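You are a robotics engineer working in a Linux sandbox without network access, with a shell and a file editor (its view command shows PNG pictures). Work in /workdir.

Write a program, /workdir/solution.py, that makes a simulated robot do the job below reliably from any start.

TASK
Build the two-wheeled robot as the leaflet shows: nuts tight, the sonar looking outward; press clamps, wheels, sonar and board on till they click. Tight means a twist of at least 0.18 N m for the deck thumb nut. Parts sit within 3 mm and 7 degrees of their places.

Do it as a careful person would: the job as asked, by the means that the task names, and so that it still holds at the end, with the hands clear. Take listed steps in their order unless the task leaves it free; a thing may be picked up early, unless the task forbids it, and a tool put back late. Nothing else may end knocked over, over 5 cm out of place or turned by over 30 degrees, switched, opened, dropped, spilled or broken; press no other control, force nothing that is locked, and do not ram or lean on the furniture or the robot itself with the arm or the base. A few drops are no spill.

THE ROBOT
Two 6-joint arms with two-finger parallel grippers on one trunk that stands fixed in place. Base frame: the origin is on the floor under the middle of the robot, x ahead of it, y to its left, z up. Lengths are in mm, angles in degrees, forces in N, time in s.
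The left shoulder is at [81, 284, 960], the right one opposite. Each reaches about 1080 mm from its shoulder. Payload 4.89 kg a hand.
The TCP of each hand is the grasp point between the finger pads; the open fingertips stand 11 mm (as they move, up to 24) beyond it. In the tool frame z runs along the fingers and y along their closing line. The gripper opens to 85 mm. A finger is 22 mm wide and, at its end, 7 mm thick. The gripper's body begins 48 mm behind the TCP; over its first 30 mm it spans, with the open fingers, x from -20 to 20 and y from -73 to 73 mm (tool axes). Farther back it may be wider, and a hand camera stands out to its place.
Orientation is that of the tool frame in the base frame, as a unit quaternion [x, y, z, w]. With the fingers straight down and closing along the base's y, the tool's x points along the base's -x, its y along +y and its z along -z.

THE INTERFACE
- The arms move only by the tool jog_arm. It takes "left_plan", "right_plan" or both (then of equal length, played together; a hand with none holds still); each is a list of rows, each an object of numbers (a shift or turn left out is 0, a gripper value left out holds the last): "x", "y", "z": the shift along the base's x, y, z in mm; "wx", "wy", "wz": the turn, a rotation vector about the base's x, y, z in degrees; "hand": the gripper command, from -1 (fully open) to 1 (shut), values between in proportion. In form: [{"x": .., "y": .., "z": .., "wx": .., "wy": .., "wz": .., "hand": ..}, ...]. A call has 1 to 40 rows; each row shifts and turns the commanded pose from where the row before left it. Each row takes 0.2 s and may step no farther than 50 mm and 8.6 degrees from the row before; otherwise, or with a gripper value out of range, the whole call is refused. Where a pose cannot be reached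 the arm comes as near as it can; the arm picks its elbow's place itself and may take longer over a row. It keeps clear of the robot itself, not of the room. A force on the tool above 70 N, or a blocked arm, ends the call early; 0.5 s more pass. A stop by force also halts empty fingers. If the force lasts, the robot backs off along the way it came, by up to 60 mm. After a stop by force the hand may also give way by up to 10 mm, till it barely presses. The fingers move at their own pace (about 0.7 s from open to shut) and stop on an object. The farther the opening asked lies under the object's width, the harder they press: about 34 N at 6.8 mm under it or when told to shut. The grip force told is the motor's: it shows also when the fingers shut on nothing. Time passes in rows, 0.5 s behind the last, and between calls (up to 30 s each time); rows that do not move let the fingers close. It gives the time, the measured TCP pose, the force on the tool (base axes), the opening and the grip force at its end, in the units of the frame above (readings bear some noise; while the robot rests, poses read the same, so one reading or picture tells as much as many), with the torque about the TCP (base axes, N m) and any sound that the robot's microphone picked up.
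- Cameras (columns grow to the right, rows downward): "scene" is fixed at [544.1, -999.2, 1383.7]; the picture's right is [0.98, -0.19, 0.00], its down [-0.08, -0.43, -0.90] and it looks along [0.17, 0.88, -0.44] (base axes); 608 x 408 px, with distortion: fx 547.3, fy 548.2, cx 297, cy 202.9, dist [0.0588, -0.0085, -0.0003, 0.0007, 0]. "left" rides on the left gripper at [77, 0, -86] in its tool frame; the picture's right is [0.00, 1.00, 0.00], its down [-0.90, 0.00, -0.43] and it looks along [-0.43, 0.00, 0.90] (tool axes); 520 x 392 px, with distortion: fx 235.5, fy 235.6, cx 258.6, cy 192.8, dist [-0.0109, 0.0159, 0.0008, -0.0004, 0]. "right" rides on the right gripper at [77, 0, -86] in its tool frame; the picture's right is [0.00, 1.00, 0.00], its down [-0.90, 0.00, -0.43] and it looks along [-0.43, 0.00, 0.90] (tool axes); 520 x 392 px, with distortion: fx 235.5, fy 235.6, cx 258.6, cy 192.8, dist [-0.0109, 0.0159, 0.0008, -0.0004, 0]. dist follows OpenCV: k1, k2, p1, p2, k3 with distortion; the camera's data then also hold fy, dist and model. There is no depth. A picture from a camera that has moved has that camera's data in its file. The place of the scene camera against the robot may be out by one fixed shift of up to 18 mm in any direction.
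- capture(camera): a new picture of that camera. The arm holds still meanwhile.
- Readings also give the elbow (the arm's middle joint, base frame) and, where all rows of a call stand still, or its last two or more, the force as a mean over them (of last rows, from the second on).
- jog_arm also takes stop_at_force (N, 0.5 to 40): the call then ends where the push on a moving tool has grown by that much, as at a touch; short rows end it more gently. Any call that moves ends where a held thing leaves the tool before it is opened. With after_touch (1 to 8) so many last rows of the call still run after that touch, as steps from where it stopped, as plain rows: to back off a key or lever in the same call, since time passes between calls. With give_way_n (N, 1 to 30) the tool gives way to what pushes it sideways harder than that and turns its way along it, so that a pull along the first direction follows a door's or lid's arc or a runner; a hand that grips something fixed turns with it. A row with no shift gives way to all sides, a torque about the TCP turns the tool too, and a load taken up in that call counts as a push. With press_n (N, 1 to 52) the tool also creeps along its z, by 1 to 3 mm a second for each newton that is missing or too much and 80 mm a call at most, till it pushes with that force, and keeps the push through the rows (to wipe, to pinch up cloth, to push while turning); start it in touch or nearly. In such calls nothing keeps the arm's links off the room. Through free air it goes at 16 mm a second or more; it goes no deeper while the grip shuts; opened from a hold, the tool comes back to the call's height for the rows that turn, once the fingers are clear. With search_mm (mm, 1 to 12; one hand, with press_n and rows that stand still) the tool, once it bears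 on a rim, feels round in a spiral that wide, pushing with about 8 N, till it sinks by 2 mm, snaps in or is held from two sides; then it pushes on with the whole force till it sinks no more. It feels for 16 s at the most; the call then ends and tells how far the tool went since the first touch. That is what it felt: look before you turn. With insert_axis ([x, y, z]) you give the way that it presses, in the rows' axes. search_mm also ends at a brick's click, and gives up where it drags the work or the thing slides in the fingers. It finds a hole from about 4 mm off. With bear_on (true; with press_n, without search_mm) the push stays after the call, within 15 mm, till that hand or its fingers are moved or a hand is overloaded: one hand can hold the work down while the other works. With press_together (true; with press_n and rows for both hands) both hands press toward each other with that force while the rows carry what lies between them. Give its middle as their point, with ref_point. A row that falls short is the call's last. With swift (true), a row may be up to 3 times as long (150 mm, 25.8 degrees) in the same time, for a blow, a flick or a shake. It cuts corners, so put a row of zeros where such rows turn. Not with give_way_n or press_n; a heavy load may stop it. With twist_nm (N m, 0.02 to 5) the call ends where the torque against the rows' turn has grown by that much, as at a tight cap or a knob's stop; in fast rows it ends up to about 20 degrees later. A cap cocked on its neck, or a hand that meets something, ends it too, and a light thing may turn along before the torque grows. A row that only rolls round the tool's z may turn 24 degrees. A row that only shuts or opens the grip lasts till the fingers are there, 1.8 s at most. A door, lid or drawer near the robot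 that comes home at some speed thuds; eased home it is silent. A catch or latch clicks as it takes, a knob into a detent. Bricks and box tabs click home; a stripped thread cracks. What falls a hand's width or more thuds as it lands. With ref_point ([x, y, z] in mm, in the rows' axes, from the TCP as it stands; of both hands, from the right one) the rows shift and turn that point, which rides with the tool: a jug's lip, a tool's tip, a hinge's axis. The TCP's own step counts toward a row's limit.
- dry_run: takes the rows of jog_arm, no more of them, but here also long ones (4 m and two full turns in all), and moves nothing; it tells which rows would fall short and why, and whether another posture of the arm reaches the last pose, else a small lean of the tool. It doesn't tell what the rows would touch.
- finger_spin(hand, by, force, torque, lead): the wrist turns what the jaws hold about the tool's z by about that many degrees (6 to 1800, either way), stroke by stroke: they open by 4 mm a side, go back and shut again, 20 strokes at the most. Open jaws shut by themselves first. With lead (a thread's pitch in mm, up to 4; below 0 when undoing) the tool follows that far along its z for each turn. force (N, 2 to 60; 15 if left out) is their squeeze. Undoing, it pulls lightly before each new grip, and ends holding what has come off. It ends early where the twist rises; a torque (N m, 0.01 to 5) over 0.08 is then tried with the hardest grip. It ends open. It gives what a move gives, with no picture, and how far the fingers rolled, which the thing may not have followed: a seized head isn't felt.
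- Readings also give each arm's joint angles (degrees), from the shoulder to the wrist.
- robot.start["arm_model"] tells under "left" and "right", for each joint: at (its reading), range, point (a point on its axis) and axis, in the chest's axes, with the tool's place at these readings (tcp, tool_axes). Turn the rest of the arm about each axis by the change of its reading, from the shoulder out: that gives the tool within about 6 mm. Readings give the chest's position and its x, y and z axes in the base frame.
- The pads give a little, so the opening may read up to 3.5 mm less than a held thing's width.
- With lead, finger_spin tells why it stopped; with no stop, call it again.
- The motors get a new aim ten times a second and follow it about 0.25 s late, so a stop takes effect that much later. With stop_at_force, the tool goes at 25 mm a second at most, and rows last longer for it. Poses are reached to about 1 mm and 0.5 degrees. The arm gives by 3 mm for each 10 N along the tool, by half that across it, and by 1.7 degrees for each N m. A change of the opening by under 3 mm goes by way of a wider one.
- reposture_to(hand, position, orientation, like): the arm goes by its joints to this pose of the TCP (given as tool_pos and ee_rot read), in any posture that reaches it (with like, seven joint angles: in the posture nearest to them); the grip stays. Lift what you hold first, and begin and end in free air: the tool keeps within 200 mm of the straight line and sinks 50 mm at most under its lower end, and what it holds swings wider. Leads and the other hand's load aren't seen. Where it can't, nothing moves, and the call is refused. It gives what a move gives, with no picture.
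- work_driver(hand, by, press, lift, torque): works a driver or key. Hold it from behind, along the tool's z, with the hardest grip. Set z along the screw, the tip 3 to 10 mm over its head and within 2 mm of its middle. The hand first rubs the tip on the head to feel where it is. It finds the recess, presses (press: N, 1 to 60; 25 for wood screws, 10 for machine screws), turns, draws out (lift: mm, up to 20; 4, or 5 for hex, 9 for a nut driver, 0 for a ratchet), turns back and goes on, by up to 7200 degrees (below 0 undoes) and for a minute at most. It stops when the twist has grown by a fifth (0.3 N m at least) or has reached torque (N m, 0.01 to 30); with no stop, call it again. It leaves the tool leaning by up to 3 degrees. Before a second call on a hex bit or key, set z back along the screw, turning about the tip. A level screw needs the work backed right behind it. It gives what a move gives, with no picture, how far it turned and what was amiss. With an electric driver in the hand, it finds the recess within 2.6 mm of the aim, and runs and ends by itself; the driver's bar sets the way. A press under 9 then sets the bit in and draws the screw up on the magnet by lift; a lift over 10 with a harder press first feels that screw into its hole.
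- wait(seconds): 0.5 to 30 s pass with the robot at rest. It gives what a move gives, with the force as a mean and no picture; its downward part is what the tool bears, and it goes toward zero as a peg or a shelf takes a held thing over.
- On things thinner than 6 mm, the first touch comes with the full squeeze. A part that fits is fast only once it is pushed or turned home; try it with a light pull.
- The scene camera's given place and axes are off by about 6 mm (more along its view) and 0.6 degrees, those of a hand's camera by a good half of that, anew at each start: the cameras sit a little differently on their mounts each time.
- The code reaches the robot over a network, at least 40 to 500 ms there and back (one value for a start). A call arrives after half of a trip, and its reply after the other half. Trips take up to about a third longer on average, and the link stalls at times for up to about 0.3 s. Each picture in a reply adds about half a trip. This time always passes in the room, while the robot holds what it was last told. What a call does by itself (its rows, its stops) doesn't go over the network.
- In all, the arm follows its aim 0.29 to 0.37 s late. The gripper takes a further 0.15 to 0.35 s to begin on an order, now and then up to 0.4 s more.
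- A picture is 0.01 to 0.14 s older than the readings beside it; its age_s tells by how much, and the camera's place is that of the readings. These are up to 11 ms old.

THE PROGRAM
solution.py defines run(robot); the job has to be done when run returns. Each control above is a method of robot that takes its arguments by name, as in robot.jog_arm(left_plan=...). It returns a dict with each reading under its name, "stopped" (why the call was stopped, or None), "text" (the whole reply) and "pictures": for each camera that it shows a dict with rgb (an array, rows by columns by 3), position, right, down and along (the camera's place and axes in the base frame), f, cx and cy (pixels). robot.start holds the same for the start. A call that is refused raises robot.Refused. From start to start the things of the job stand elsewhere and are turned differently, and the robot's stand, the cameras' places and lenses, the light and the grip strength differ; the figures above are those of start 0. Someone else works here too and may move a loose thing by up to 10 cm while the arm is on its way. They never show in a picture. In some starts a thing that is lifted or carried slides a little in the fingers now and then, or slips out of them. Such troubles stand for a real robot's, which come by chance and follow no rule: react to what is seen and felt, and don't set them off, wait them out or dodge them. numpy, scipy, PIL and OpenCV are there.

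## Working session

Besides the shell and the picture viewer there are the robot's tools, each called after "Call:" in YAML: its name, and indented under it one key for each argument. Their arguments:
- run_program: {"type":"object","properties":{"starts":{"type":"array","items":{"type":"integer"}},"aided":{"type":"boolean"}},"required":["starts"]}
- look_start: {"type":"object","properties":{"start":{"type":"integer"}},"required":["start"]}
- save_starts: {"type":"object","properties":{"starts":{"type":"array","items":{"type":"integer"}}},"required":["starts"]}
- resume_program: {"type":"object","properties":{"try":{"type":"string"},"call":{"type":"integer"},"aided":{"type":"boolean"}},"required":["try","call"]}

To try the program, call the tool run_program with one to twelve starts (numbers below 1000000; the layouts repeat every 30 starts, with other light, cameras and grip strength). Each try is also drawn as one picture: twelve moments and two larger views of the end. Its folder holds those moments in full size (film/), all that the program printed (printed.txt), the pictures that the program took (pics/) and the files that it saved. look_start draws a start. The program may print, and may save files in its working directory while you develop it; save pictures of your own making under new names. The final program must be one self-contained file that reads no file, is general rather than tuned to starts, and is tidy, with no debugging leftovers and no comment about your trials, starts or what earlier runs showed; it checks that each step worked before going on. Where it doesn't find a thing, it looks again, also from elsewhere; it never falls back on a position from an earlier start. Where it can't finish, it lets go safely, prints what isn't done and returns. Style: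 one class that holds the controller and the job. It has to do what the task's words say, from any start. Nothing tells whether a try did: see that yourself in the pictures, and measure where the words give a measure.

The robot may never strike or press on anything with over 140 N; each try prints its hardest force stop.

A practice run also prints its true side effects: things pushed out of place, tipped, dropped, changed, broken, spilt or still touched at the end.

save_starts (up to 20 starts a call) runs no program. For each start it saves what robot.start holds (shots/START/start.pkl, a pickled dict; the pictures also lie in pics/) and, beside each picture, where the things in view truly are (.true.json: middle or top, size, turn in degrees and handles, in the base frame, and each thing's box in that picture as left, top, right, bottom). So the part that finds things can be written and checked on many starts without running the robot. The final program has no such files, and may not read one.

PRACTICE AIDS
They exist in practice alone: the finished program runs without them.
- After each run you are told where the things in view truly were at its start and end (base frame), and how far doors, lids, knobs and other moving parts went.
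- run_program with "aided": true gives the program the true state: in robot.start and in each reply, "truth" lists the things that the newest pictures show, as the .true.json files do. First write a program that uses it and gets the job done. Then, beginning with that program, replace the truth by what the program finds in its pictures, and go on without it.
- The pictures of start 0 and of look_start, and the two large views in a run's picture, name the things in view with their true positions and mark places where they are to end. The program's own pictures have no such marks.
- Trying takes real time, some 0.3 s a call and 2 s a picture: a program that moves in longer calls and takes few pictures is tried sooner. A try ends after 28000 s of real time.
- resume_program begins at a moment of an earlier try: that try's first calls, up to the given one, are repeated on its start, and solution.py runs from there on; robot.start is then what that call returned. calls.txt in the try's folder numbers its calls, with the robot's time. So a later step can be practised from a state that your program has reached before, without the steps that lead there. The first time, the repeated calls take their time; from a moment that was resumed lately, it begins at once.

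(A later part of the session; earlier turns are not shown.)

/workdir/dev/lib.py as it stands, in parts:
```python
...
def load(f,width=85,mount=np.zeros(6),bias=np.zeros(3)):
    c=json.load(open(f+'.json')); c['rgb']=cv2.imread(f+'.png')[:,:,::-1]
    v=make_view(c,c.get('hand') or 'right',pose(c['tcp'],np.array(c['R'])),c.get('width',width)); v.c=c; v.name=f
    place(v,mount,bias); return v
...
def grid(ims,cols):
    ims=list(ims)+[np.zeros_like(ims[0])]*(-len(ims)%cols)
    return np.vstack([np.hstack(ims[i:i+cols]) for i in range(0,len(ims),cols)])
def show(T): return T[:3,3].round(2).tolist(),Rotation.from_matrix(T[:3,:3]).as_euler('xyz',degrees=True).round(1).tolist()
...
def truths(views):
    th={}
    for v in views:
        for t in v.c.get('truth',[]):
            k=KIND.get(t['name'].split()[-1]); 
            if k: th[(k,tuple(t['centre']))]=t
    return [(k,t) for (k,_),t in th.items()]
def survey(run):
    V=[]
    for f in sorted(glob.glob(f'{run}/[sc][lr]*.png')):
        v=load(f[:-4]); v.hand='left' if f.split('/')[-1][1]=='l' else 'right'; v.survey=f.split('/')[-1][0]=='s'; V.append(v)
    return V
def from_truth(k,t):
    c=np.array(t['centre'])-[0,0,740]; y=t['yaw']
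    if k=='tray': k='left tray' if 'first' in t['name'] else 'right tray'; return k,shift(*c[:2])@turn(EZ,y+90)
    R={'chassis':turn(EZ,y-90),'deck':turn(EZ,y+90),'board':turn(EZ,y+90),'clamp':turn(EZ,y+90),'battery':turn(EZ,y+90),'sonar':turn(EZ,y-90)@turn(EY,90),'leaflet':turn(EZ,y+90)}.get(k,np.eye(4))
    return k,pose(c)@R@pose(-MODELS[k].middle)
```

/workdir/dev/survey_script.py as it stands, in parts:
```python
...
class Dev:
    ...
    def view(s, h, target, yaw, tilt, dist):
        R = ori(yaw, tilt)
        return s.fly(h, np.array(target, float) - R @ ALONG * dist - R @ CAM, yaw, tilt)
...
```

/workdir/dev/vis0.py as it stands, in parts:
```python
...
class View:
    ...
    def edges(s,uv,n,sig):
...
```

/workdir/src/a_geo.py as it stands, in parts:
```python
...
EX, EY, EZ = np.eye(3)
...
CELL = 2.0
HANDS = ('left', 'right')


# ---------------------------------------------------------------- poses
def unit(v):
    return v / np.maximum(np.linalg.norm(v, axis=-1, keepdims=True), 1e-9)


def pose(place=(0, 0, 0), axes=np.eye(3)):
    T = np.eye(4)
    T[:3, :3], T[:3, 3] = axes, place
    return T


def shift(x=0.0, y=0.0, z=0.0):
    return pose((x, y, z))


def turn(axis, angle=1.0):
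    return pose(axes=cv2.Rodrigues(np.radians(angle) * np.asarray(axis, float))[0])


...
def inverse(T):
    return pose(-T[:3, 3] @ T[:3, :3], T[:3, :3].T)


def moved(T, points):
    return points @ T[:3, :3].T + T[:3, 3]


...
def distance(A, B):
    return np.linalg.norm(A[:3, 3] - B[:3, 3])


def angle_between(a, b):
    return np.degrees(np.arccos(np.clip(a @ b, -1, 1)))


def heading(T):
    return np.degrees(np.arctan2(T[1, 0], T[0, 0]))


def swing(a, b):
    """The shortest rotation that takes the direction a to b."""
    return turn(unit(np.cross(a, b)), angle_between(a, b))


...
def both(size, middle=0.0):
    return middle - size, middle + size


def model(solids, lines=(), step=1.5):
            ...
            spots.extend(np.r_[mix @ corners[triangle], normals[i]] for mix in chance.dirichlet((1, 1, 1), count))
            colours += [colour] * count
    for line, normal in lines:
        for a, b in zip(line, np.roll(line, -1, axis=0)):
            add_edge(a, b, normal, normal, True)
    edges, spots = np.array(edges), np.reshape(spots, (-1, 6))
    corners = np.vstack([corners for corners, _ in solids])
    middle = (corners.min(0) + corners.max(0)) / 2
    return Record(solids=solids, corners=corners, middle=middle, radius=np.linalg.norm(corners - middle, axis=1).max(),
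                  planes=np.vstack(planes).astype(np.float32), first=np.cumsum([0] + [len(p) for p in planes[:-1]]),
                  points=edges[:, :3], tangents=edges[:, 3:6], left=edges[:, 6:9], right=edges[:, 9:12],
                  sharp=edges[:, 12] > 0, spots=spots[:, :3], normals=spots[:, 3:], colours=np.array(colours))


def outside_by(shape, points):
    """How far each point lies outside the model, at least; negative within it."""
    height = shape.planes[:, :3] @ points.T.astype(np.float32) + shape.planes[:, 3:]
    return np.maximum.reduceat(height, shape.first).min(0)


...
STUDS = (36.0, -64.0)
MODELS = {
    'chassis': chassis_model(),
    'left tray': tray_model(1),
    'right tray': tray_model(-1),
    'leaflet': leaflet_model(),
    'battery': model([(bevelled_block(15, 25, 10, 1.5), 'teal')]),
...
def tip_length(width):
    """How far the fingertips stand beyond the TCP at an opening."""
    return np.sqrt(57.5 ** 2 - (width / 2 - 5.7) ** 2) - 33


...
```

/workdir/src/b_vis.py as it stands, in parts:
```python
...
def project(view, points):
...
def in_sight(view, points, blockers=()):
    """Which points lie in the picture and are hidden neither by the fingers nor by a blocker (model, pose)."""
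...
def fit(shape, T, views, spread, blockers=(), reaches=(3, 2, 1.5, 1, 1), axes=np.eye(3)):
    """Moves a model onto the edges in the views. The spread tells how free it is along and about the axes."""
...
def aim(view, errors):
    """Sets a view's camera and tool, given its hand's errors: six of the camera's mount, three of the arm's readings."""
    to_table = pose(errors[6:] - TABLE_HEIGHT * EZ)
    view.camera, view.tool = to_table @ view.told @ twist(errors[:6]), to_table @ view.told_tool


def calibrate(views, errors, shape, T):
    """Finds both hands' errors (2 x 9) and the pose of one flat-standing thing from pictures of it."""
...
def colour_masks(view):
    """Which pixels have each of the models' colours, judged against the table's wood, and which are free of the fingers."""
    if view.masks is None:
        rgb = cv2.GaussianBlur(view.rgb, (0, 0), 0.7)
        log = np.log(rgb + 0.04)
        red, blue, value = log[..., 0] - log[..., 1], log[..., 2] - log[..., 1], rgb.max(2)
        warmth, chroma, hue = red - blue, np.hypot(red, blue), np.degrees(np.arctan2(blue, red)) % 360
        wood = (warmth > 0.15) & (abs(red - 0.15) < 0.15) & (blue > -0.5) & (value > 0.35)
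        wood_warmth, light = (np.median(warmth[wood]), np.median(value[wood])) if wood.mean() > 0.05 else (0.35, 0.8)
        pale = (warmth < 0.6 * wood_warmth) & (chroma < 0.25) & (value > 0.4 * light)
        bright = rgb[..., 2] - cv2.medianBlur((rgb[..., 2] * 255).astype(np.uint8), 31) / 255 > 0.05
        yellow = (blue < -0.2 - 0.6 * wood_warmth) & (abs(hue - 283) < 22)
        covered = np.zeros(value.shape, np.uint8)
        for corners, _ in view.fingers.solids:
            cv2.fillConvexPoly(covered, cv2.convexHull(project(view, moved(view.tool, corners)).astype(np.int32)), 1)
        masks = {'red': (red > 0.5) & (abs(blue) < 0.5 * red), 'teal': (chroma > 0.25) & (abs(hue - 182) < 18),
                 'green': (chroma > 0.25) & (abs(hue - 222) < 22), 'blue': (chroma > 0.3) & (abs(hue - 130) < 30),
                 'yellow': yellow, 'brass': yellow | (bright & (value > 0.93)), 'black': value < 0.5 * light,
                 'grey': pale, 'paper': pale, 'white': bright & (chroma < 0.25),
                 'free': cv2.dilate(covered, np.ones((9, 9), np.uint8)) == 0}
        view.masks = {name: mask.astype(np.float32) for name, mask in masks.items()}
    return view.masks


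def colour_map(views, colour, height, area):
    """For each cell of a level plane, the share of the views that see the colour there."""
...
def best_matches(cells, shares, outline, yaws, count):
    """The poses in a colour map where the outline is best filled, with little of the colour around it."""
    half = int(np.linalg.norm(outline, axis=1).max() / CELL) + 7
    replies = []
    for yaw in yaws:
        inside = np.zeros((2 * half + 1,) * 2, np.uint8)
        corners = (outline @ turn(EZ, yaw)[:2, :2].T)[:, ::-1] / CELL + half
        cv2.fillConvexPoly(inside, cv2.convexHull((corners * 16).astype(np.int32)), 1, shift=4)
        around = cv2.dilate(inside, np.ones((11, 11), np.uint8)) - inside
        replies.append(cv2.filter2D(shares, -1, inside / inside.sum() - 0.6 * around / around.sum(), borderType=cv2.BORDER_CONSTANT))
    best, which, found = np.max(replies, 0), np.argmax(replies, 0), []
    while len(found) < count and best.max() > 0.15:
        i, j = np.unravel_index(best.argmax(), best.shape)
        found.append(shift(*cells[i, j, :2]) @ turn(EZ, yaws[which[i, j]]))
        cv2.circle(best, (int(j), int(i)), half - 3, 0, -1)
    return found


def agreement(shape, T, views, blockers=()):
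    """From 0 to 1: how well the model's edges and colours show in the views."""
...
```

View /workdir/pics/m.png

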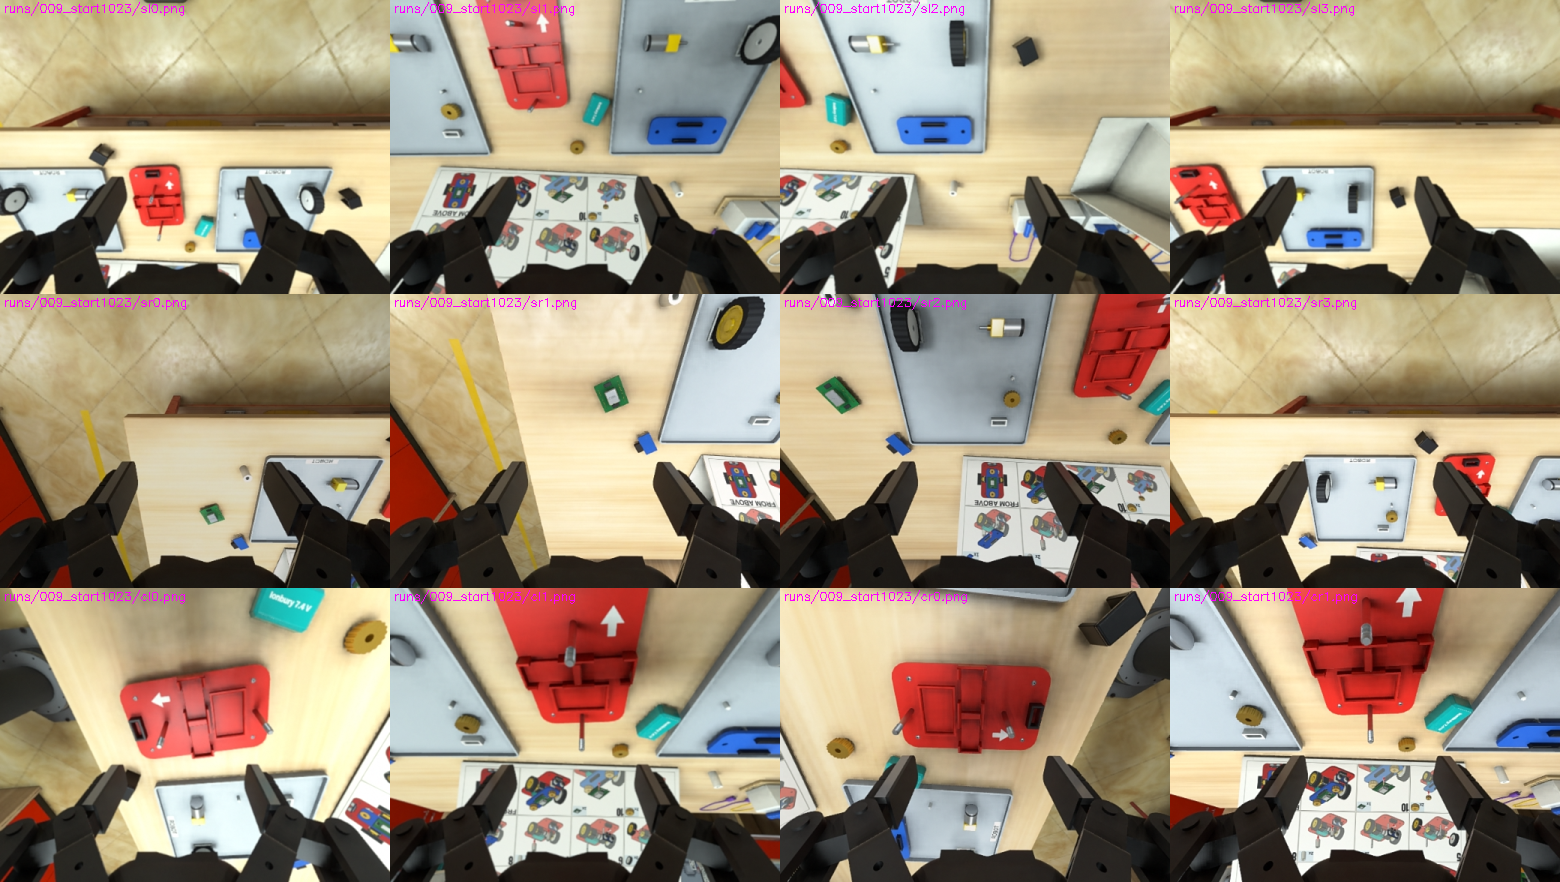

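```bash
cd /workdir; ls runs/018_start1021/pics | head -8; ls runs/018_start1021/pics | wc -l; cat runs/018_start1021/pics/$(ls runs/018_start1021/pics | grep json | sed -n 5p); echo; head -c 700 runs/018_start1021/calls.txt; df -h . | tail -1; du -sh runs; cat dev/pr.sh; tail -30 runs/018_start1021/printed.txt | cut -c1-260
```

```text
000_left.json
000_left.png
000_right.json
000_right.png
000_scene.json
000_scene.png
004_right.json
004_right.png
104
{"position": [455.4, -318.2, 917.3], "right": [0.0014, 1.0, -0.0007], "down": [0.9023, -0.001, 0.4311], "along": [0.4311, -0.0012, -0.9023], "f": 235.5, "cx": 258.6, "cy": 192.8, "fy": 235.6, "dist": [-0.0109, 0.0159, 0.0008, -0.0004, 0], "model": "radial", "age_s": 0.101}
1 1.1 s jog_arm
2 2.7 s jog_arm
3 4.6 s jog_arm
4 4.8 s capture
5 6.1 s jog_arm
6 6.2 s capture
7 8.1 s jog_arm
8 9.1 s jog_arm
9 10.0 s jog_arm
10 11.0 s jog_arm
11 12.3 s jog_arm
12 13.3 s jog_arm
13 14.2 s jog_arm
14 15.2 s jog_arm
15 16.2 s jog_arm
16 17.1 s jog_arm
17 18.1 s jog_arm
18 19.0 s jog_arm
19 20.9 s jog_arm
20 23.1 s jog_arm
21 23.3 s capture
22 26.6 s jog_arm
23 26.7 s capture
24 28.2 s jog_arm
25 29.3 s jog_arm
26 31.1 s jog_arm
27 32.1 s jog_arm
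28 33.5 s jog_arm
29 34.4 s jog_arm
30 35.4 s jog_arm
31 36.4 s jog_arm
32 37.3 s jog_arm
33 38.3 s jog_arm
34 39.2 s jog_arm
35 40.1 s jog_arm
36 42.4 s jog_arm
37 42.6 s capture
38 44.1 s jog_arm
39 45.4 s jog_arm
40 46.8 s jog_a/dev/vda        252G  2.0G   80G   3% /
380M	runs
#!/bin/bash
f=$(ls -d runs/*${1}* | tail -1); cut -c1-420 $f/printed.txt | sed "s/stopped in row/sir/; s/the force on the tool change.//; s/ T \[[^]]*\]//; s/(right hand)://; s/(left hand)://" | grep -v '^\(at\|grip\) '
spin t604 [693.9, -118.8, 825.3] [-0.1, 0.2, -45.5] F [0.0, -0.2, 0.7] T [0.0, 0.0, -0.01] w 39.0 0.1  {'fingers rolled': 360.0, 'strokes': 4}
   truth nut [693.0, -119.0, 800.0] -48.0 0 [793.0, 807.0]
spin t635 [694.2, -118.9, 824.8] [0.1, 0.8, -45.0] F [-0.4, -0.5, 0.0] T [-0.01, -0.01, 0.0] w 39.0 0.1  {'fingers rolled': 360.0, 'strokes': 4}
   truth nut [694.0, -118.0, 799.0] -47.0 0 [792.0, 806.0]
spin t664 [693.6, -118.2, 824.1] [-0.3, 1.1, -45.3] F [0.3, 0.3, 0.8] T [0.0, -0.01, 0.02] w 38.8 0.1  {'fingers rolled': 360.0, 'strokes': 4}
   truth nut [694.0, -118.0, 798.0] -48.0 0 [791.0, 805.0]
spin t695 [694.0, -118.8, 823.6] [-0.5, 1.3, -45.3] F [-0.3, -0.9, 0.2] T [0.04, -0.01, 0.0] w 39.1 0.0  {'fingers rolled': 360.0, 'strokes': 4}
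   truth nut [694.0, -118.0, 797.0] -48.0 0 [790.0, 804.0]
spin t725 [693.6, -118.6, 823.1] [-0.5, 1.4, -45.9] F [-1.6, 0.1, -0.2] T [-0.06, 0.0, 0.02] w 39.2 0.0  {'fingers rolled': 360.0, 'strokes': 4}
   truth nut [693.0, -119.0, 796.0] -49.0 0 [789.0, 803.0]
spin t780 [694.4, -118.2, 822.2] [-0.6, 1.6, -45.7] F [0.6, 0.0, 1.2] T [0.01, 0.0, -0.02] w 40.0 0.1  {'fingers rolled': 360.0, 'strokes': 7}
   truth nut [694.0, -118.0, 796.0] 172.0 0 [789.0, 803.0]
   truth chassis [730.0, -118.0, 770.0] -90.0 0 [740.0, 800.0]
   truth board [923.0, -387.0, 749.0] -6.0 0 [740.0, 759.0]
   truth board [923.0, -387.0, 749.0] -6.0 0 [740.0, 759.0]
at t814 [922.4, -386.9, 775.0] [0.1, 0.1, 83.8] F [0.0, -0.6, -0.1] T [0.03, -0.02, 0.02] w 31.9 0.1  
grip t815 [922.4, -387.0, 775.0] [-0.0, 0.2, 84.3] F [-0.1, 0.2, -0.6] T [0.01, 0.01, 0.01] w 17.8 24.8  
   truth board [924.0, -385.0, 873.0] -6.0 0 [864.0, 883.0]
down3 t832 [744.1, -117.4, 821.5] [0.0, -0.2, -0.1] F [0.2, 0.0, -0.4] T [-0.04, 0.0, 0.04] w 17.8 24.3  
   truth board [744.0, -118.0, 796.0] -90.0 0 [786.0, 805.0]
step t834 [743.4, -118.2, 820.7] [0.0, -0.2, -0.1] F [0.3, -0.3, -0.6] T [-0.01, -0.01, -0.03] w 17.8 25.0  
step t836 [743.8, -117.6, 819.6] [0.0, -0.2, -0.1] F [0.4, 0.4, -0.3] T [0.0, 0.04, -0.03] w 17.8 24.3  
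step t837 [743.9, -117.6, 817.4] [0.0, -0.2, -0.1] F [0.1, -0.5, -0.4] T [-0.03, -0.03, -0.01] w 17.8 24.6  
step t838 [743.4, -118.4, 817.6] [0.0, -0.2, -0.1] F [-0.4, 0.9, -1.0] T [-0.01, 0.0, 0.02] w 17.8 25.1  
step t840 [743.1, -116.9, 816.5] [0.0, -0.2, -0.1] F [0.6, -0.3, 0.5] T [-0.01, 0.03, -0.03] w 17.8 25.2  
step t841 [743.9, -117.7, 815.6] [0.0, -0.2, -0.1] F [-0.7, 0.8, 0.0] T [-0.01, 0.01, 0.01] w 17.8 25.1  
step t842 [744.0, -117.7, 814.5] [0.0, -0.2, -0.1] F [0.2, -0.6, -0.5] T [0.02, -0.04, -0.01] w 17.8 25.0  
step t844 [743.9, -117.6, 813.4] [0.0, -0.2, -0.1] F [-0.6, -1.0, 0.1] T [-0.04, 0.02, 0.03] w 17.8 24.9  
   truth board [744.0, -118.0, 788.0] -90.0 0 [778.0, 797.0]
   truth chassis [730.0, -118.0, 770.0] -90.0 0 [740.0, 800.0]
```

```bash
cd /workdir; python -c "
import pickle,numpy as np
for s in (0,7,13):
    d=pickle.load(open(f'shots/{s}/start.pkl','rb'))
    print({k:v for k,v in d.items() if k not in('pictures','text','arm_model')})
    if s==0:
        for h in ('left',):
            print(d['arm_model'][h])
"
```

```text
{'stopped': None, 't': 0.0, 'left_tool_pos': [502.8, 352.2, 1022.9], 'left_ee_rot': [0.0, 1.0, 0.0, 0.0], 'left_ft_force': [0.8, -0.4, -0.4], 'left_wrist_torque': [-0.04, 0.02, -0.01], 'left_width': 85.2, 'left_finger_force': 0.0, 'left_joint angles': [-8.7, -6.3, 0.0, 113.8, 107.5, 90.0, -8.7], 'left_elbow': [14.7, 405.1, 1380.0], 'right_tool_pos': [555.5, -75.1, 1020.7], 'right_ee_rot': [0.0, 1.0, 0.0, 0.0], 'right_ft_force': [0.1, -0.6, 0.4], 'right_wrist_torque': [0.02, -0.03, 0.01], 'right_width': 85.1, 'right_finger_force': 0.1, 'right_joint angles': [22.0, 15.2, 0.0, 90.7, 105.9, 90.0, 22.0], 'right_elbow': [162.4, -371.1, 1369.8], 'chest position': [0.1, -0.1, 960.0], 'chest axes': [[1.0, 0.0, 0.0], [0.0, 1.0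, 0.0], [0.0, 0.0, 1.0]]}
{'at': [-8.68, -6.28, 0.0, 113.76, 107.48, 90.0, -8.67], 'range': [[-170.0, 170.0], [-95.0, 112.0], [0.0, 0.0], [2.0, 164.0], [-66.0, 273.0], [-170.0, 170.0], [-175.0, 175.0]], 'point': [[60.0, 420.0, 0.0], [80.8, 283.6, 0.0], [80.8, 283.6, 0.0], [15.1, 406.1, 422.4], [384.7, 462.5, 304.7], [403.9, 336.9, 304.7], [502.7, 352.0, 204.7]], 'axis': [[0.0, 0.0, -1.0], [-0.1508, 0.9886, 0.0], [0.0, 0.0, 0.0], [-0.1508, 0.9886, 0.0], [0.1508, -0.9886, 0.0], [0.9886, 0.1508, 0.0001], [-0.0001, 0.0, 1.0]], 'slides': [False, False, False, False, False, False, False], 'tcp': [502.8, 352.0, 62.7], 'tool_axes': [[-1.0, 0.0, -0.0001], [0.0, 1.0, 0.0], [0.0001, 0.0, -1.0]]}
{'stopped': None, 't': 0.0, 'left_tool_pos': [640.7, 318.8, 1058.0], 'left_ee_rot': [0.0, 1.0, 0.0, 0.0], 'left_ft_force': [-0.2, -0.3, -0.3], 'left_wrist_torque': [0.02, -0.02, 0.01], 'left_width': 85.0, 'left_finger_force': 0.1, 'left_joint angles': [-3.3, 12.2, 0.0, 89.0, 101.1, 90.0, -3.2], 'left_elbow': [149.6, 414.4, 1375.2], 'right_tool_pos': [666.6, -169.0, 1019.2], 'right_ee_rot': [0.0, 1.0, 0.0, 0.0], 'right_ft_force': [0.3, -0.7, -0.1], 'right_wrist_torque': [0.0, -0.03, 0.02], 'right_width': 85.0, 'right_finger_force': 0.0, 'right_joint angles': [10.7, 22.3, 0.0, 81.2, 103.6, 90.0, 10.7], 'right_elbow': [216.9, -380.9, 1353.7], 'chest position': [0.0, 0.1, 959.8], 'chest axes': [[1.0, 0.0, 0.0], [0.0, 1.0, 0.0], [0.0, 0.0, 1.0]]}
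{'stopped': None, 't': 0.0, 'left_tool_pos': [683.3, 192.3, 1013.4], 'left_ee_rot': [0.0, 1.0, 0.0, 0.0], 'left_ft_force': [-0.2, -0.2, -0.2], 'left_wrist_torque': [0.0, 0.0, 0.02], 'left_width': 85.4, 'left_finger_force': 0.1, 'left_joint angles': [8.4, 23.5, 0.0, 80.5, 104.0, 90.0, 8.4], 'left_elbow': [224.1, 387.5, 1351.3], 'right_tool_pos': [500.7, -318.6, 1022.3], 'right_ee_rot': [0.0, 1.0, 0.0, 0.0], 'right_ft_force': [-0.2, 0.0, 0.0], 'right_wrist_torque': [0.05, 0.0, 0.03], 'right_width': 85.5, 'right_finger_force': 0.1, 'right_joint angles': [-4.3, -5.6, 0.0, 113.2, 107.6, 90.0, -4.3], 'right_elbow': [18.3, -409.1, 1381.7], 'chest position': [-0.0, 0.0, 960.1], 'chest axes': [[1.0, 0.0, 0.0], [0.0, 1.0, 0.0], [0.0, 0.0, 1.0]]}
```

```bash
cd /workdir; python - <<'E'
import re
s=open('src/a_geo.py').read()
s=s.replace("""HANDS = ('left', 'right')
""","""HANDS = ('left', 'right')
SIDES = {'left': 1, 'right': -1}
""")
s=s.replace('''    return turn(unit(np.cross(a, b)), angle_between(a, b))
''','''    return turn(unit(np.cross(a, b) + 1e-6 * np.cross(a, (1, 0.001, 0))), angle_between(a, b))
''')
s=s.replace('''    return Record(solids=solids, corners=corners, middle=middle, radius=np.linalg.norm(corners - middle, axis=1).max(),
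''','''    return Record(solids=solids, corners=corners, middle=middle, radius=np.linalg.norm(corners - middle, axis=1).max(),
                  probes=np.vstack([corners, edges[::2, :3]]),
''')
s+='''

# ---------------------------------------------------------------- the kinds of parts

def turns(axis, count):
    return [turn(axis, 360 * i / count) for i in range(count)]


def kind_of(name, colour, ups, likes, pinches, count=1):
    """A kind of thing.

    ups: its axes that may point up when it lies still, the usual one first.
    likes: the turns that leave it looking the same.
    pinches: (closing axis, width, point between the pads, how far the fingertips pass that point), the best first.
    """
    shape, grips = MODELS[name], []
    for rank, (axis, width, point, depth) in enumerate(pinches):
        for about, side in itertools.product(turns(axis, 36), (1, -1)):
            along = moved(about, -EZ if abs(axis[2]) < 0.5 else EX)
            place = np.array(point) + along * (depth - tip_length(width))
            grips.append(Record(T=pose(place, np.c_[np.cross(side * axis, along), side * axis, along]), width=width, rank=rank))
    rests = [shift(z=-moved(swing(up, EZ), shape.corners)[:, 2].min()) @ swing(up, EZ) for up in ups]
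    return Record(name=name, shape=shape, colour=colour, count=count, rests=rests, likes=np.array(likes), grips=grips)


HALF = turns(EZ, 2)
ROUND = [a @ b for a in turns(EZ, 12) for b in turns(EX, 2)]
KINDS = {kind.name: kind for kind in [
    kind_of('chassis', 'red', [EZ], [np.eye(4)],
            [(moved(about, EX), 5.6, (x, 0, 48), 10) for x in STUDS for about in turns(EZ, 8)[:4]]),
    kind_of('deck', 'blue', [EZ, -EZ], HALF, [(EY, 38.5, (0, 0, 9), 2.5), (EY, 54, (0, 0, 2.5), 3), (EY, 54, (0, 0, 2.5), 0),
                                              (EY, 38.5, (0, 0, 9), 0), (EY, 54, (0, 0, 2.5), -3)]),
    kind_of('battery', 'teal', [EZ, EX, EY], [a @ b for a in HALF for b in turns(EX, 2)],
            [(EY, 50, (0, 0, 0), 3), (EX, 30, (0, 0, 0), 3), (EY, 50, (0, 0, 0), -2), (EX, 30, (0, 0, 0), -2), (EZ, 20, (0, 0, 0), 3)]),
    kind_of('board', 'green', [EZ, -EZ, EY], HALF,
            [(EY, 18, (0, 0, 14.5), 3), (EX, 24, (0, 0, 14.5), 3)]
            + [(axis, width, (0, 0, 9.1), depth) for depth in (4, 0) for axis, width in ((EY, 42), (EX, 50))]),
    kind_of('sonar', 'blue', [-EX, EX, EY, -EY, -EZ], [np.eye(4)],
            [(EY, 46, (-1.5, 0, 0), 4.5), (EY, 46, (-1.5, 0, 0), 1), (EZ, 35, (-1, 0, -6), 5), (EX, 14, (4.2, 0, 0), 5)]),
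    kind_of('wheel', 'black', [EZ, EY, -EY], turns(EY, 24),
            [(EX, 51.6, (0, 0, 0), 8), (EX, 51.6, (0, 6, 0), 4), (EX, 51.6, (0, -6, 0), 4)], 2),
    kind_of('motor', 'yellow', [EZ, EY], turns(EY, 4), [(EX, 20, (0, 3, 5), 5.5), (EX, 20, (0, 3, 5), 2)], 2),
    kind_of('clamp', 'black', [EZ, EY, EX, -EZ], HALF,
            [(EX, 28.2, (0, 0, 8), 3), (EX, 28.2, (0, 0, 8), -1), (EX, 28.2, (0, 0, 0), 0), (EY, 22, (0, 0, 8), 3)], 2),
    kind_of('nut', 'brass', [EZ, EX], ROUND, [(EX, 25.6, (0, 0, 0), 3), (EX, 25.6, (0, 0, 0), 0), (EX, 25.6, (0, 0, 0), -3)], 2),
    kind_of('pillar', 'white', [EZ, EX], ROUND, [(EX, 16, (0, 0, 8), 6), (EX, 16, (0, 0, 8), 1), (EX, 16, (0, 0, 0), -2)], 2),
]}
'''
open('src/a_geo.py','w').write(s)

s=open('src/b_vis.py').read()
s+='''

def best_views(views, point, blockers, count):
    """The views that show a point best: near to it, and free of the fingers all round it."""
    around = point + np.array([[0, 0, 0], [15, 0, 0], [-15, 0, 0], [0, 15, 0], [0, -15, 0]])
    merits = [in_sight(view, around, blockers).mean() ** 2 / np.linalg.norm(view.camera[:3, 3] - point) for view in views]
    return [views[i] for i in np.argsort(merits)[::-1][:count] if merits[i] > 0]


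def outline_matches(shape, colour, rest, views, area, others, yaws, count):
    """The places where the colour of a thing that lies in a given way fills its outline."""
    spots = moved(rest, shape.spots[shape.colours == colour])
    cells, shares = colour_map(views, colour, np.percentile(spots[:, 2], 70), area)
    for other, T in others:
        if colour in other.colours or other.radius > 200:
            near = np.linalg.norm(cells - moved(T, other.middle), axis=2) < other.radius + 8
            if near.any():
                shares[near] *= outside_by(other, moved(inverse(T), cells[near])) > 8
    return [place @ rest for place in best_matches(cells, shares, spots[:, :2], yaws, count)]


def overlaps(shape, T, others):
    """Whether a model sinks well into one of the others."""
    return any(np.mean(outside_by(other, moved(inverse(there) @ T, shape.probes)) < -1.5) > 0.1 for other, there in others)


def candidates(kind, views, area, others, rests, count):
    """Poses of a kind of thing within an area, with how well each agrees with the views; the best first."""
    shape, found = kind.shape, []
    for rest in rests:
        looks = [rest @ like @ inverse(rest) for like in kind.likes]
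        period = 360 // sum(like[2, 2] > 0.99 for like in looks)
        for start in outline_matches(shape, kind.colour, shift(z=2) @ rest, views, area, others, range(0, 180, 15), count):
            middle = moved(start, shape.spots[shape.colours == kind.colour].mean(0))
            near = best_views(views, middle, others, 4)
            if not near:
                continue
            starts = [pose(middle) @ turn(EZ, yaw) @ pose(-middle) @ start for yaw in range(0, period, 180 if shape.radius > 50 else 30)]
            rough = [fit(shape, T, near[:3], (5, 5, 3, 3, 3, 12), others, (4, 3, 2)) for T in starts]
            for T in sorted(rough, key=lambda T: -agreement(shape, T, near, others))[:2]:
                T = fit(shape, T, near, (3, 3, 3, 5, 5, 8), others, (3, 2, 2, 1.5, 1, 1))
                if not overlaps(shape, T, others):
                    found.append(Record(T=T, merit=agreement(shape, T, near, others)))
    return sorted(found, key=lambda candidate: -candidate.merit)
'''
open('src/b_vis.py','w').write(s)
E
cat > dev/det0.py <<'E'
exec(open('/workdir/dev/lib.py').read())
cal=pickle.load(open('dev/cal009.pkl','rb'))
print(type(cal), list(cal)[:2] if isinstance(cal,dict) else len(cal)); k=list(cal)[0]; print(cal[k])
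E
python dev/det0.py
```

```text
<class 'dict'> ['runs/009_start1020', 'runs/009_start1021']
[[-1.72744713 -2.31734249 -2.77529899 -0.43090736 -0.23227374 -0.04069103
  -0.547981   -0.3454651   0.32209876]
 [-0.41753745  1.12192875 -0.82699238 -0.09947327 -0.05813125  0.09786553
   0.54797952  0.34546299  1.15483226]]
```

```bash
cd /workdir; cat >> src/b_vis.py <<'E'


def flat_fit(shape, T, views, others=(), reaches=(5, 4, 3, 2, 2, 1.5, 1, 1)):
    """Fits a thing that stands flat on the table."""
    T = shift(*T[:2, 3]) @ turn(EZ, heading(T))
    T = fit(shape, T, views, (9, 9, 1e-3, 1e-3, 1e-3, 6), others, reaches)
    return Record(T=T, merit=agreement(shape, T, views, others))


def find_trays(views, area):
    """The left and the right tray: the best pair that lies side by side."""
    places = outline_matches(MODELS['left tray'], 'grey', np.eye(4), views, area, [], range(-15, 16, 5), 5)
    left, right = ([flat_fit(MODELS[f'{hand} tray'], T, views) for T in places] for hand in HANDS)
    pairs = [(a, b) for a in left for b in right if a.T[1, 3] - b.T[1, 3] > 300 and abs(a.T[0, 3] - b.T[0, 3]) < 130]
    return max(pairs, key=lambda pair: pair[0].merit + pair[1].merit, default=None)


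def find_leaflet(views, middle, others):
    """The leaflet, which stands behind the middle of the trays."""
    cells, shares = colour_map(views, 'paper', 2, ((middle[0] + 60, middle[0] + 340), both(420, middle[1])))
    for other, T in others:
        shares *= outside_by(other, moved(inverse(T), cells.reshape(-1, 3))).reshape(shares.shape) > 4
    places = best_matches(cells, shares, box((0, 24), both(212), [0])[:, :2], range(-12, 13, 3), 1)
    fits = [flat_fit(MODELS['leaflet'], T @ shift(x, y), views, others) for T in places for x in (-20, -8, 4) for y in (-12, 0, 12)]
    return max(fits, key=lambda found: found.merit, default=None)
E
cat > dev/det0.py <<'E'
exec(open('/workdir/dev/lib.py').read())
AREA=((400,1140),(-640,600))
for run in sys.argv[1:]:
    V=survey(run); S=[v for v in V if v.survey]
    for v in V: aim(v,np.zeros(9))
    tr=[from_truth(k,t) for k,t in truths(V)]
    t0=time.time()
    trays=find_trays(S,AREA); others=[(MODELS[h+' tray'],t.T) for h,t in zip(HANDS,trays)]
    lf=find_leaflet(S,(trays[0].T[:3,3]+trays[1].T[:3,3])/2,others)
    print(run,[(show(t.T)[0][:2],show(t.T)[1][2],round(t.merit,2)) for t in (*trays,lf)],round(time.time()-t0,1))
    print('   truth',[(k,show(T)[0][:2],show(T)[1][2]) for k,T in tr if 'tray' in k or 'leaf' in k])
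E
python dev/det0.py runs/009_*
```

```text
runs/009_start1020 [([794.07, 299.13], -0.2, np.float64(0.43)), ([797.2, -174.37], 0.0, np.float64(0.44)), ([1090.93, 49.82], -2.9, np.float64(0.2))] 5.5
   truth [('left tray', [790.0, 295.0], 0.0), ('right tray', [800.0, -174.0], -1.0)]
runs/009_start1021 [([689.39, 146.23], -0.2, np.float64(0.48)), ([687.8, -307.53], 0.0, np.float64(0.51)), ([981.95, -99.45], -2.7, np.float64(0.26))] 6.0
   truth [('leaflet', [831.02, -91.75], 1.0), ('right tray', [690.0, -305.0], 0.0), ('left tray', [690.0, 145.0], 0.0)]
runs/009_start1022 [([643.89, 238.98], 0.1, np.float64(0.59)), ([622.45, -217.21], -2.6, np.float64(0.5)), ([815.87, -12.45], 0.6, np.float64(0.51))] 6.0
   truth [('leaflet', [803.06, -13.49], 2.0), ('left tray', [640.0, 245.0], 0.0), ('right tray', [619.0, -218.0], -2.0)]
runs/009_start1023 [([797.55, 289.66], 0.4, np.float64(0.39)), ([786.32, -151.59], -0.3, np.float64(0.45)), ([1109.57, 32.94], -0.2, np.float64(0.35))] 4.6
   truth [('right tray', [790.0, -155.0], 0.0), ('left tray', [790.0, 295.0], 0.0)]
runs/009_start1024 [([642.44, 149.29], -0.3, np.float64(0.41)), ([636.83, -309.69], -0.1, np.float64(0.48)), ([824.54, -168.43], 0.4, np.float64(0.42))] 5.1
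   truth [('left tray', [640.0, 145.0], 0.0), ('leaflet', [823.02, -163.75], 1.0), ('right tray', [640.0, -305.0], 0.0)]
runs/009_start1025 [([842.05, 244.05], 0.0, np.float64(0.49)), ([841.26, -209.18], -0.3, np.float64(0.4)), ([1129.51, 1.57], 2.0, np.float64(0.25))] 4.6
   truth [('left tray', [840.0, 245.0], 0.0), ('right tray', [840.0, -205.0], 0.0)]
runs/009_start1026 [([686.81, 141.31], 0.1, np.float64(0.5)), ([684.44, -307.49], -0.0, np.float64(0.56)), ([862.12, -163.04], -2.9, np.float64(0.64))] 4.7
   truth [('right tray', [690.0, -305.0], 0.0), ('left tray', [690.0, 145.0], 0.0), ('leaflet', [860.14, -160.77], -3.0)]
runs/009_start1027 [([683.6, 264.56], -3.2, np.float64(0.53)), ([677.89, -198.14], 1.5, np.float64(0.55)), ([1008.95, 105.3], -1.3, np.float64(0.25))] 4.4
   truth [('leaflet', [866.06, -14.51], -2.0), ('left tray', [686.0, 259.0], -3.0), ('right tray', [681.0, -203.0], 1.0)]
runs/009_start1028 [([659.72, 327.96], 1.6, np.float64(0.43)), ([654.97, -158.08], -0.4, np.float64(0.5)), ([812.67, 47.54], 0.8, np.float64(0.63))] 4.7
   truth [('right tray', [658.0, -157.0], 0.0), ('left tray', [657.0, 325.0], 2.0), ('leaflet', [806.02, 46.25], 1.0)]
runs/009_start1029 [([739.49, 140.75], 0.8, np.float64(0.4)), ([741.09, -306.34], 0.0, np.float64(0.46)), ([1066.92, -155.44], -2.8, np.float64(0.29))] 4.1
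   truth [('leaflet', [916.14, -126.77], -3.0), ('left tray', [740.0, 145.0], 0.0), ('right tray', [740.0, -305.0], 0.0)]
```

```bash
cd /workdir; sed -i "s/'grey': pale, 'paper': pale,/'grey': pale, 'paper': pale | ~wood,/; s/box((0, 24), both(212), \[0\])\[:, :2\], range(-12, 13, 3), 1)/box((0, 40), both(215), [0])[:, :2], range(-12, 13, 3), 1)/; s/for x in (-20, -8, 4) for y in (-12, 0, 12)/for x in (-12, 0, 12) for y in (-15, 0, 15)/" src/b_vis.py; python dev/det0.py runs/009_* | sed 's/np.float64//g; s/.*\], [-0-9.]*, ([0-9.]*)), //' | sed "s/('[a-z]* tray[^)]*)//g"
```

```text
([1104.4, 45.67], -1.2, (0.2))] 4.5
   truth [, ]
([969.9, -99.44], -2.3, (0.28))] 4.5
   truth [('leaflet', [831.02, -91.75], 1.0), , ]
([812.13, -13.65], 1.5, (0.51))] 5.1
   truth [('leaflet', [803.06, -13.49], 2.0), , ]
([1108.14, 33.84], -2.0, (0.33))] 4.5
   truth [, ]
([937.08, -145.92], 0.6, (0.45))] 4.5
   truth [, ('leaflet', [823.02, -163.75], 1.0), ]
([1125.02, -16.18], 0.2, (0.28))] 5.0
   truth [, ]
([991.77, -169.58], -2.8, (0.43))] 4.7
   truth [, , ('leaflet', [860.14, -160.77], -3.0)]
([998.5, 65.49], -2.3, (0.31))] 4.3
   truth [('leaflet', [866.06, -14.51], -2.0), , ]
([812.67, 47.56], 0.8, (0.63))] 4.9
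   truth [, , ('leaflet', [806.02, 46.25], 1.0)]
([1018.44, -143.27], 6.0, (0.19))] 4.2
   truth [('leaflet', [916.14, -126.77], -3.0), , ]
```

```bash
cd /workdir; cat > dev/det1.py <<'E'
exec(open('/workdir/dev/lib.py').read())
AREA=((400,1240),(-640,600)); ims=[]
for run in sys.argv[1:]:
    V=survey(run); S=[v for v in V if v.survey]
    for v in V: aim(v,np.zeros(9))
    ims+= [cv2.cvtColor((colour_map(S,c,h,AREA)[1][::-1,::-1]*255).astype(np.uint8),cv2.COLOR_GRAY2BGR) for c,h in (('paper',2),('white',32),('brass',14))]
cv2.imwrite('pics/m.png',cv2.resize(grid(ims,3),None,fx=.75,fy=.75,interpolation=cv2.INTER_AREA))
E
python dev/det1.py runs/009_start102[147]
```

```text
(no output)
```

View /workdir/pics/m.png

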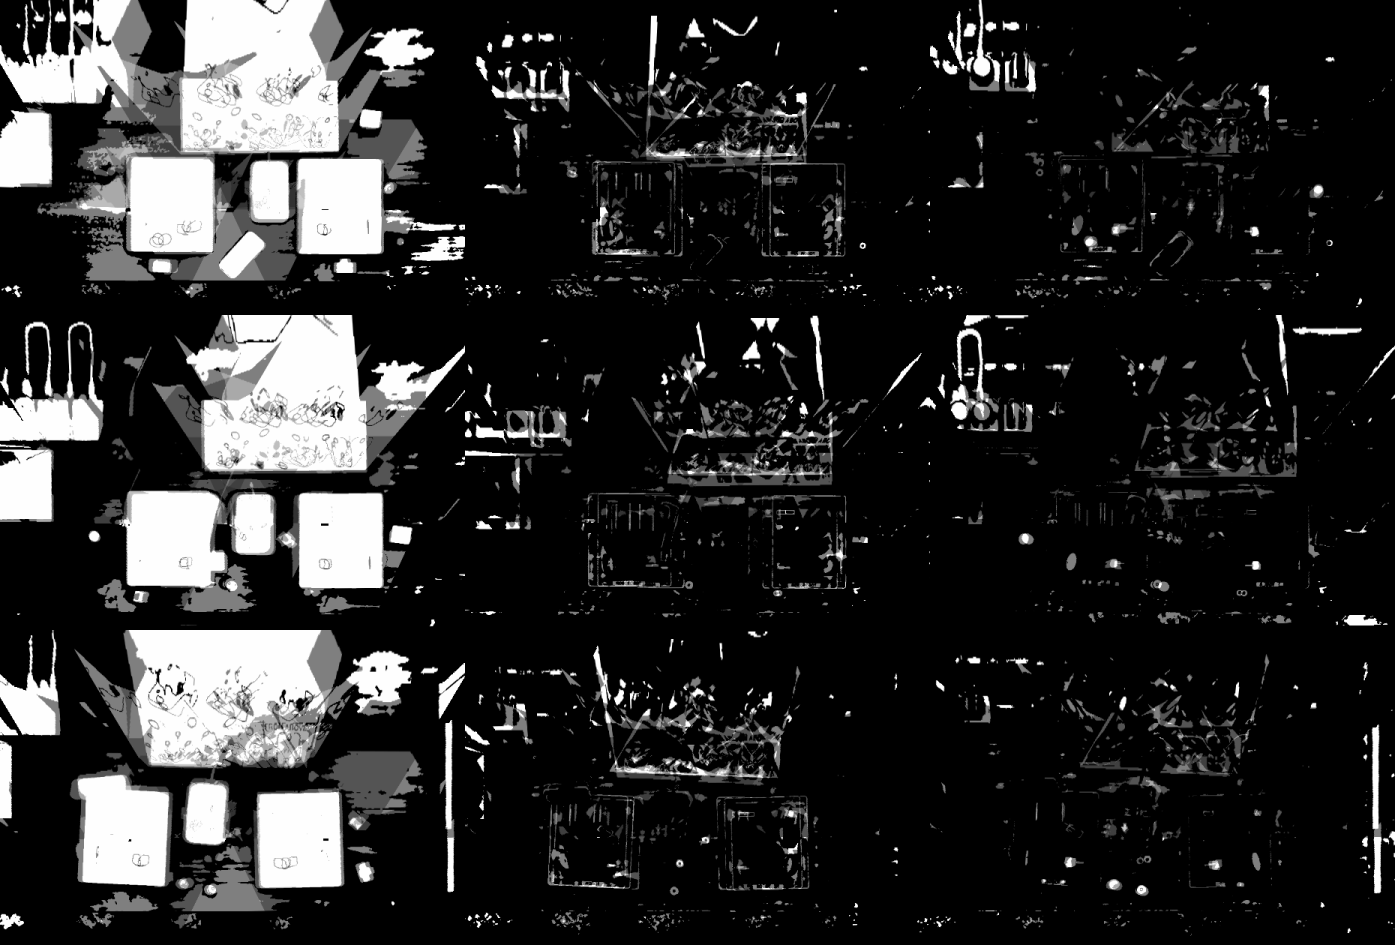

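```bash
cd /workdir; sed -i "s/borderType=cv2.BORDER_CONSTANT))/borderType=cv2.BORDER_REPLICATE))/" src/b_vis.py; python dev/det0.py runs/009_* | sed 's/np.float64//g; s/.*\], [-0-9.]*, ([0-9.]*)), //' | sed "s/('[a-z]* tray[^)]*)//g" | paste - -
cat > dev/det2.py <<'E'
exec(open('/workdir/dev/lib.py').read())
AREA=((400,1140),(-640,600))
for run in sys.argv[1:]:
    V=survey(run); S=[v for v in V if v.survey]
    for v in V: aim(v,np.zeros(9))
    tr=[from_truth(k,t) for k,t in truths(V)]
    t0=time.time()
    trays=find_trays(S,AREA); others=[(MODELS[h+' tray'],t.T) for h,t in zip(HANDS,trays)]
    mid=(trays[0].T[:3,3]+trays[1].T[:3,3])/2
    lf=find_leaflet(S,mid,others); others.append((MODELS['leaflet'],lf.T))
    area=((mid[0]-215,mid[0]+260),(mid[1]-470,mid[1]+470))
    c=candidates(KINDS['chassis'],S,area,others,KINDS['chassis'].rests,1)[0]
    T=flat_fit(MODELS['chassis'],c.T,S).T
    err,T=calibrate(V,np.zeros((2,9)),MODELS['chassis'],T)
    for v in V: aim(v,err[HANDS.index(v.hand)])
    others=[(m,flat_fit(m,P,S).T) for m,P in others]+[(MODELS['chassis'],T)]
    out=[]
    for name,kind in list(KINDS.items())[1:]:
        t1=time.time()
        C=candidates(kind,S,area,others,kind.rests[:1],kind.count+2); keep=[]
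        for c in C:
            if all(distance(c.T,k.T)>12 for k in keep): keep.append(c)
        line=name+':'
        for i,c in enumerate(keep[:kind.count+1]):
            d=min([np.linalg.norm(moved(c.T,kind.shape.middle)-moved(P,kind.shape.middle)) for k,P in tr if k==name],default=99)
            line+=(' | ' if i==kind.count else ' ')+'%.2f(%.0f)'%(c.merit,d)+('!!' if i<kind.count and d>5 else '')
        others+=[(kind.shape,c.T) for c in keep[:kind.count]]
        out.append(line)
    print(run[-4:],'  '.join(out),round(time.time()-t0))
E
export OMP_NUM_THREADS=1 OPENBLAS_NUM_THREADS=1; (python dev/det2.py runs/009_start102[0-4] & python dev/det2.py runs/009_start102[5-9]; wait)
```

```text
([976.12, 48.49], 3.7, (0.59))] 4.4	   truth [, ]
([833.0, -93.95], 1.2, (0.55))] 5.2	   truth [('leaflet', [831.02, -91.75], 1.0), , ]
([812.13, -13.65], 1.5, (0.51))] 5.0	   truth [('leaflet', [803.06, -13.49], 2.0), , ]
([970.75, 58.49], -3.8, (0.49))] 4.9	   truth [, ]
([824.54, -168.43], 0.4, (0.42))] 5.0	   truth [, ('leaflet', [823.02, -163.75], 1.0), ]
([1030.02, -13.42], 1.8, (0.55))] 4.6	   truth [, ]
([862.11, -163.04], -2.9, (0.64))] 4.6	   truth [, , ('leaflet', [860.14, -160.77], -3.0)]
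([874.69, -9.39], -1.1, (0.5))] 4.7	   truth [('leaflet', [866.06, -14.51], -2.0), , ]
([812.67, 47.56], 0.8, (0.63))] 4.9	   truth [, , ('leaflet', [806.02, 46.25], 1.0)]
([921.07, -131.55], -3.3, (0.64))] 5.5	   truth [('leaflet', [916.14, -126.77], -3.0), , ]
1025 deck: 0.82(0) | 0.17(71)  battery: 0.62(1)  board: 0.74(1)  sonar: 0.83(1) | 0.34(868)  wheel: 0.80(1) 0.78(1) | 0.31(111)  motor: 0.60(2) 0.58(1) | 0.39(12)  clamp: 0.67(1) 0.65(2) | 0.26(125)  nut: 0.70(0) 0.67(1)  pillar: 0.60(1) 0.42(199)!! | 0.35(102) 30
1026 deck: 0.87(1) | 0.19(63)  battery: 0.68(1) | 0.21(32)  board: 0.82(1)  sonar: 0.82(1) | 0.27(585)  wheel: 0.88(1) 0.85(1) | 0.28(290)  motor: 0.73(2) 0.67(1) | 0.41(231)  clamp: 0.80(0) 0.77(1) | 0.28(176)  nut: 0.82(1) 0.51(1)  pillar: 0.39(294)!! 0.32(270)!! 25
1027 deck: 0.87(1) | 0.21(83)  battery: 0.67(2) | 0.31(24)  board: 0.77(0)  sonar: 0.82(1) | 0.29(20)  wheel: 0.88(1) 0.81(1) | 0.41(159)  motor: 0.78(1) 0.69(1) | 0.45(12)  clamp: 0.71(1) 0.64(3) | 0.29(71)  nut: 0.76(1) 0.71(1)  pillar: 0.26(246)!! 0.26(189)!! 24
1028 deck: 0.87(1) | 0.16(82)  battery: 0.66(2) | 0.13(47)  board: 0.79(1)  sonar: 0.83(1) | 0.27(22)  wheel: 0.92(0) 0.87(1) | 0.31(208)  motor: 0.71(1) 0.68(1) | 0.47(12)  clamp: 0.83(1) 0.78(1) | 0.40(225)  nut: 0.81(1) 0.78(0)  pillar: 0.33(270)!! 0.30(270)!! 24
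1029 deck: 0.88(0) | 0.17(65)  battery: 0.65(1) | 0.15(29)  board: 0.82(1)  sonar: 0.87(0) | 0.22(626)  wheel: 0.83(0) 0.81(1) | 0.30(174)  motor: 0.71(1) 0.37(210)!! | 0.35(138)  clamp: 0.75(0) 0.66(1) | 0.29(325)  nut: 0.84(0) 0.19(325)!!  pillar: 0.41(315)!! 0.40(398)!! | 0.35(114) 26
1020 deck: 0.81(1) | 0.18(79)  battery: 0.63(1) | 0.15(21)  board: 0.69(1)  sonar: 0.79(1) | 0.26(29)  wheel: 0.83(0) 0.82(0) | 0.30(149)  motor: 0.65(1) 0.51(1) | 0.40(144)  clamp: 0.72(1) 0.69(1) | 0.31(258)  nut: 0.75(1) 0.73(1)  pillar: 0.53(0) 0.32(101)!! | 0.22(327) 29
1021 deck: 0.91(1) | 0.19(64)  battery: 0.70(0) | 0.20(30)  board: 0.79(1)  sonar: 0.91(1) | 0.26(246)  wheel: 0.90(1) 0.85(1) | 0.36(49)  motor: 0.74(2) 0.69(1) | 0.43(219)  clamp: 0.80(1) 0.79(1) | 0.25(204)  nut: 0.85(1) 0.80(1)  pillar: 0.32(289)!! 25
1022 deck: 0.86(1) | 0.17(79)  battery: 0.63(1) | 0.25(27)  board: 0.78(0)  sonar: 0.80(1) | 0.35(379)  wheel: 0.85(1) 0.84(1) | 0.34(138)  motor: 0.67(1) 0.59(2) | 0.45(12)  clamp: 0.76(1) 0.72(1) | 0.32(219)  nut: 0.70(1) 0.65(1)  pillar: 0.61(1) 27
1023 deck: 0.75(1) | 0.17(66)  battery: 0.65(1) | 0.21(32)  board: 0.80(0)  sonar: 0.84(0) | 0.38(18)  wheel: 0.81(1) 0.31(277)!! | 0.26(355)  motor: 0.53(0) 0.42(105)!! | 0.36(217)  clamp: 0.75(1) 0.73(0) | 0.29(204)  nut: 0.72(1) 0.07(215)!!  pillar: 0.57(1) 0.22(352)!! | 0.22(72) 25
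1024 deck: 0.81(1) | 0.20(64)  battery: 0.69(1) | 0.18(41)  board: 0.72(1)  sonar: 0.84(1) | 0.32(21)  wheel: 0.86(0) 0.82(1) | 0.28(100)  motor: 0.67(1) 0.62(1) | 0.44(11)  clamp: 0.79(1) 0.71(1) | 0.25(204)  nut: 0.72(1) 0.70(1)  pillar: 0.34(278)!! 0.25(328)!! 25
```

```bash
cd /workdir; cat > dev/det3.py <<'E'
exec(open('/workdir/dev/lib.py').read())
ims=[]
for run in sorted(glob.glob('runs/009_*')):
    V=survey(run); S=[v for v in V if v.survey]
    for v in V: aim(v,np.zeros(9))
    for k,t in truths(V):
        if k!='pillar': continue
        c=np.array(t['centre'])-[0,0,740]; row=[]
        for v in (best_views(S,c,[],3)*3)[:3] or S[:3]:
            p=project(v,c[None])[0]
            a=cv2.getRectSubPix((v.rgb[:,:,::-1]*255).astype(np.uint8),(44,44),tuple(map(float,p)))
            row.append(cv2.resize(a,None,fx=2.5,fy=2.5,interpolation=cv2.INTER_CUBIC))
        ims.append(np.hstack(row))
cv2.imwrite('pics/m.png',grid(ims,4))
E
python dev/det3.py
```

```text
(no output)
```

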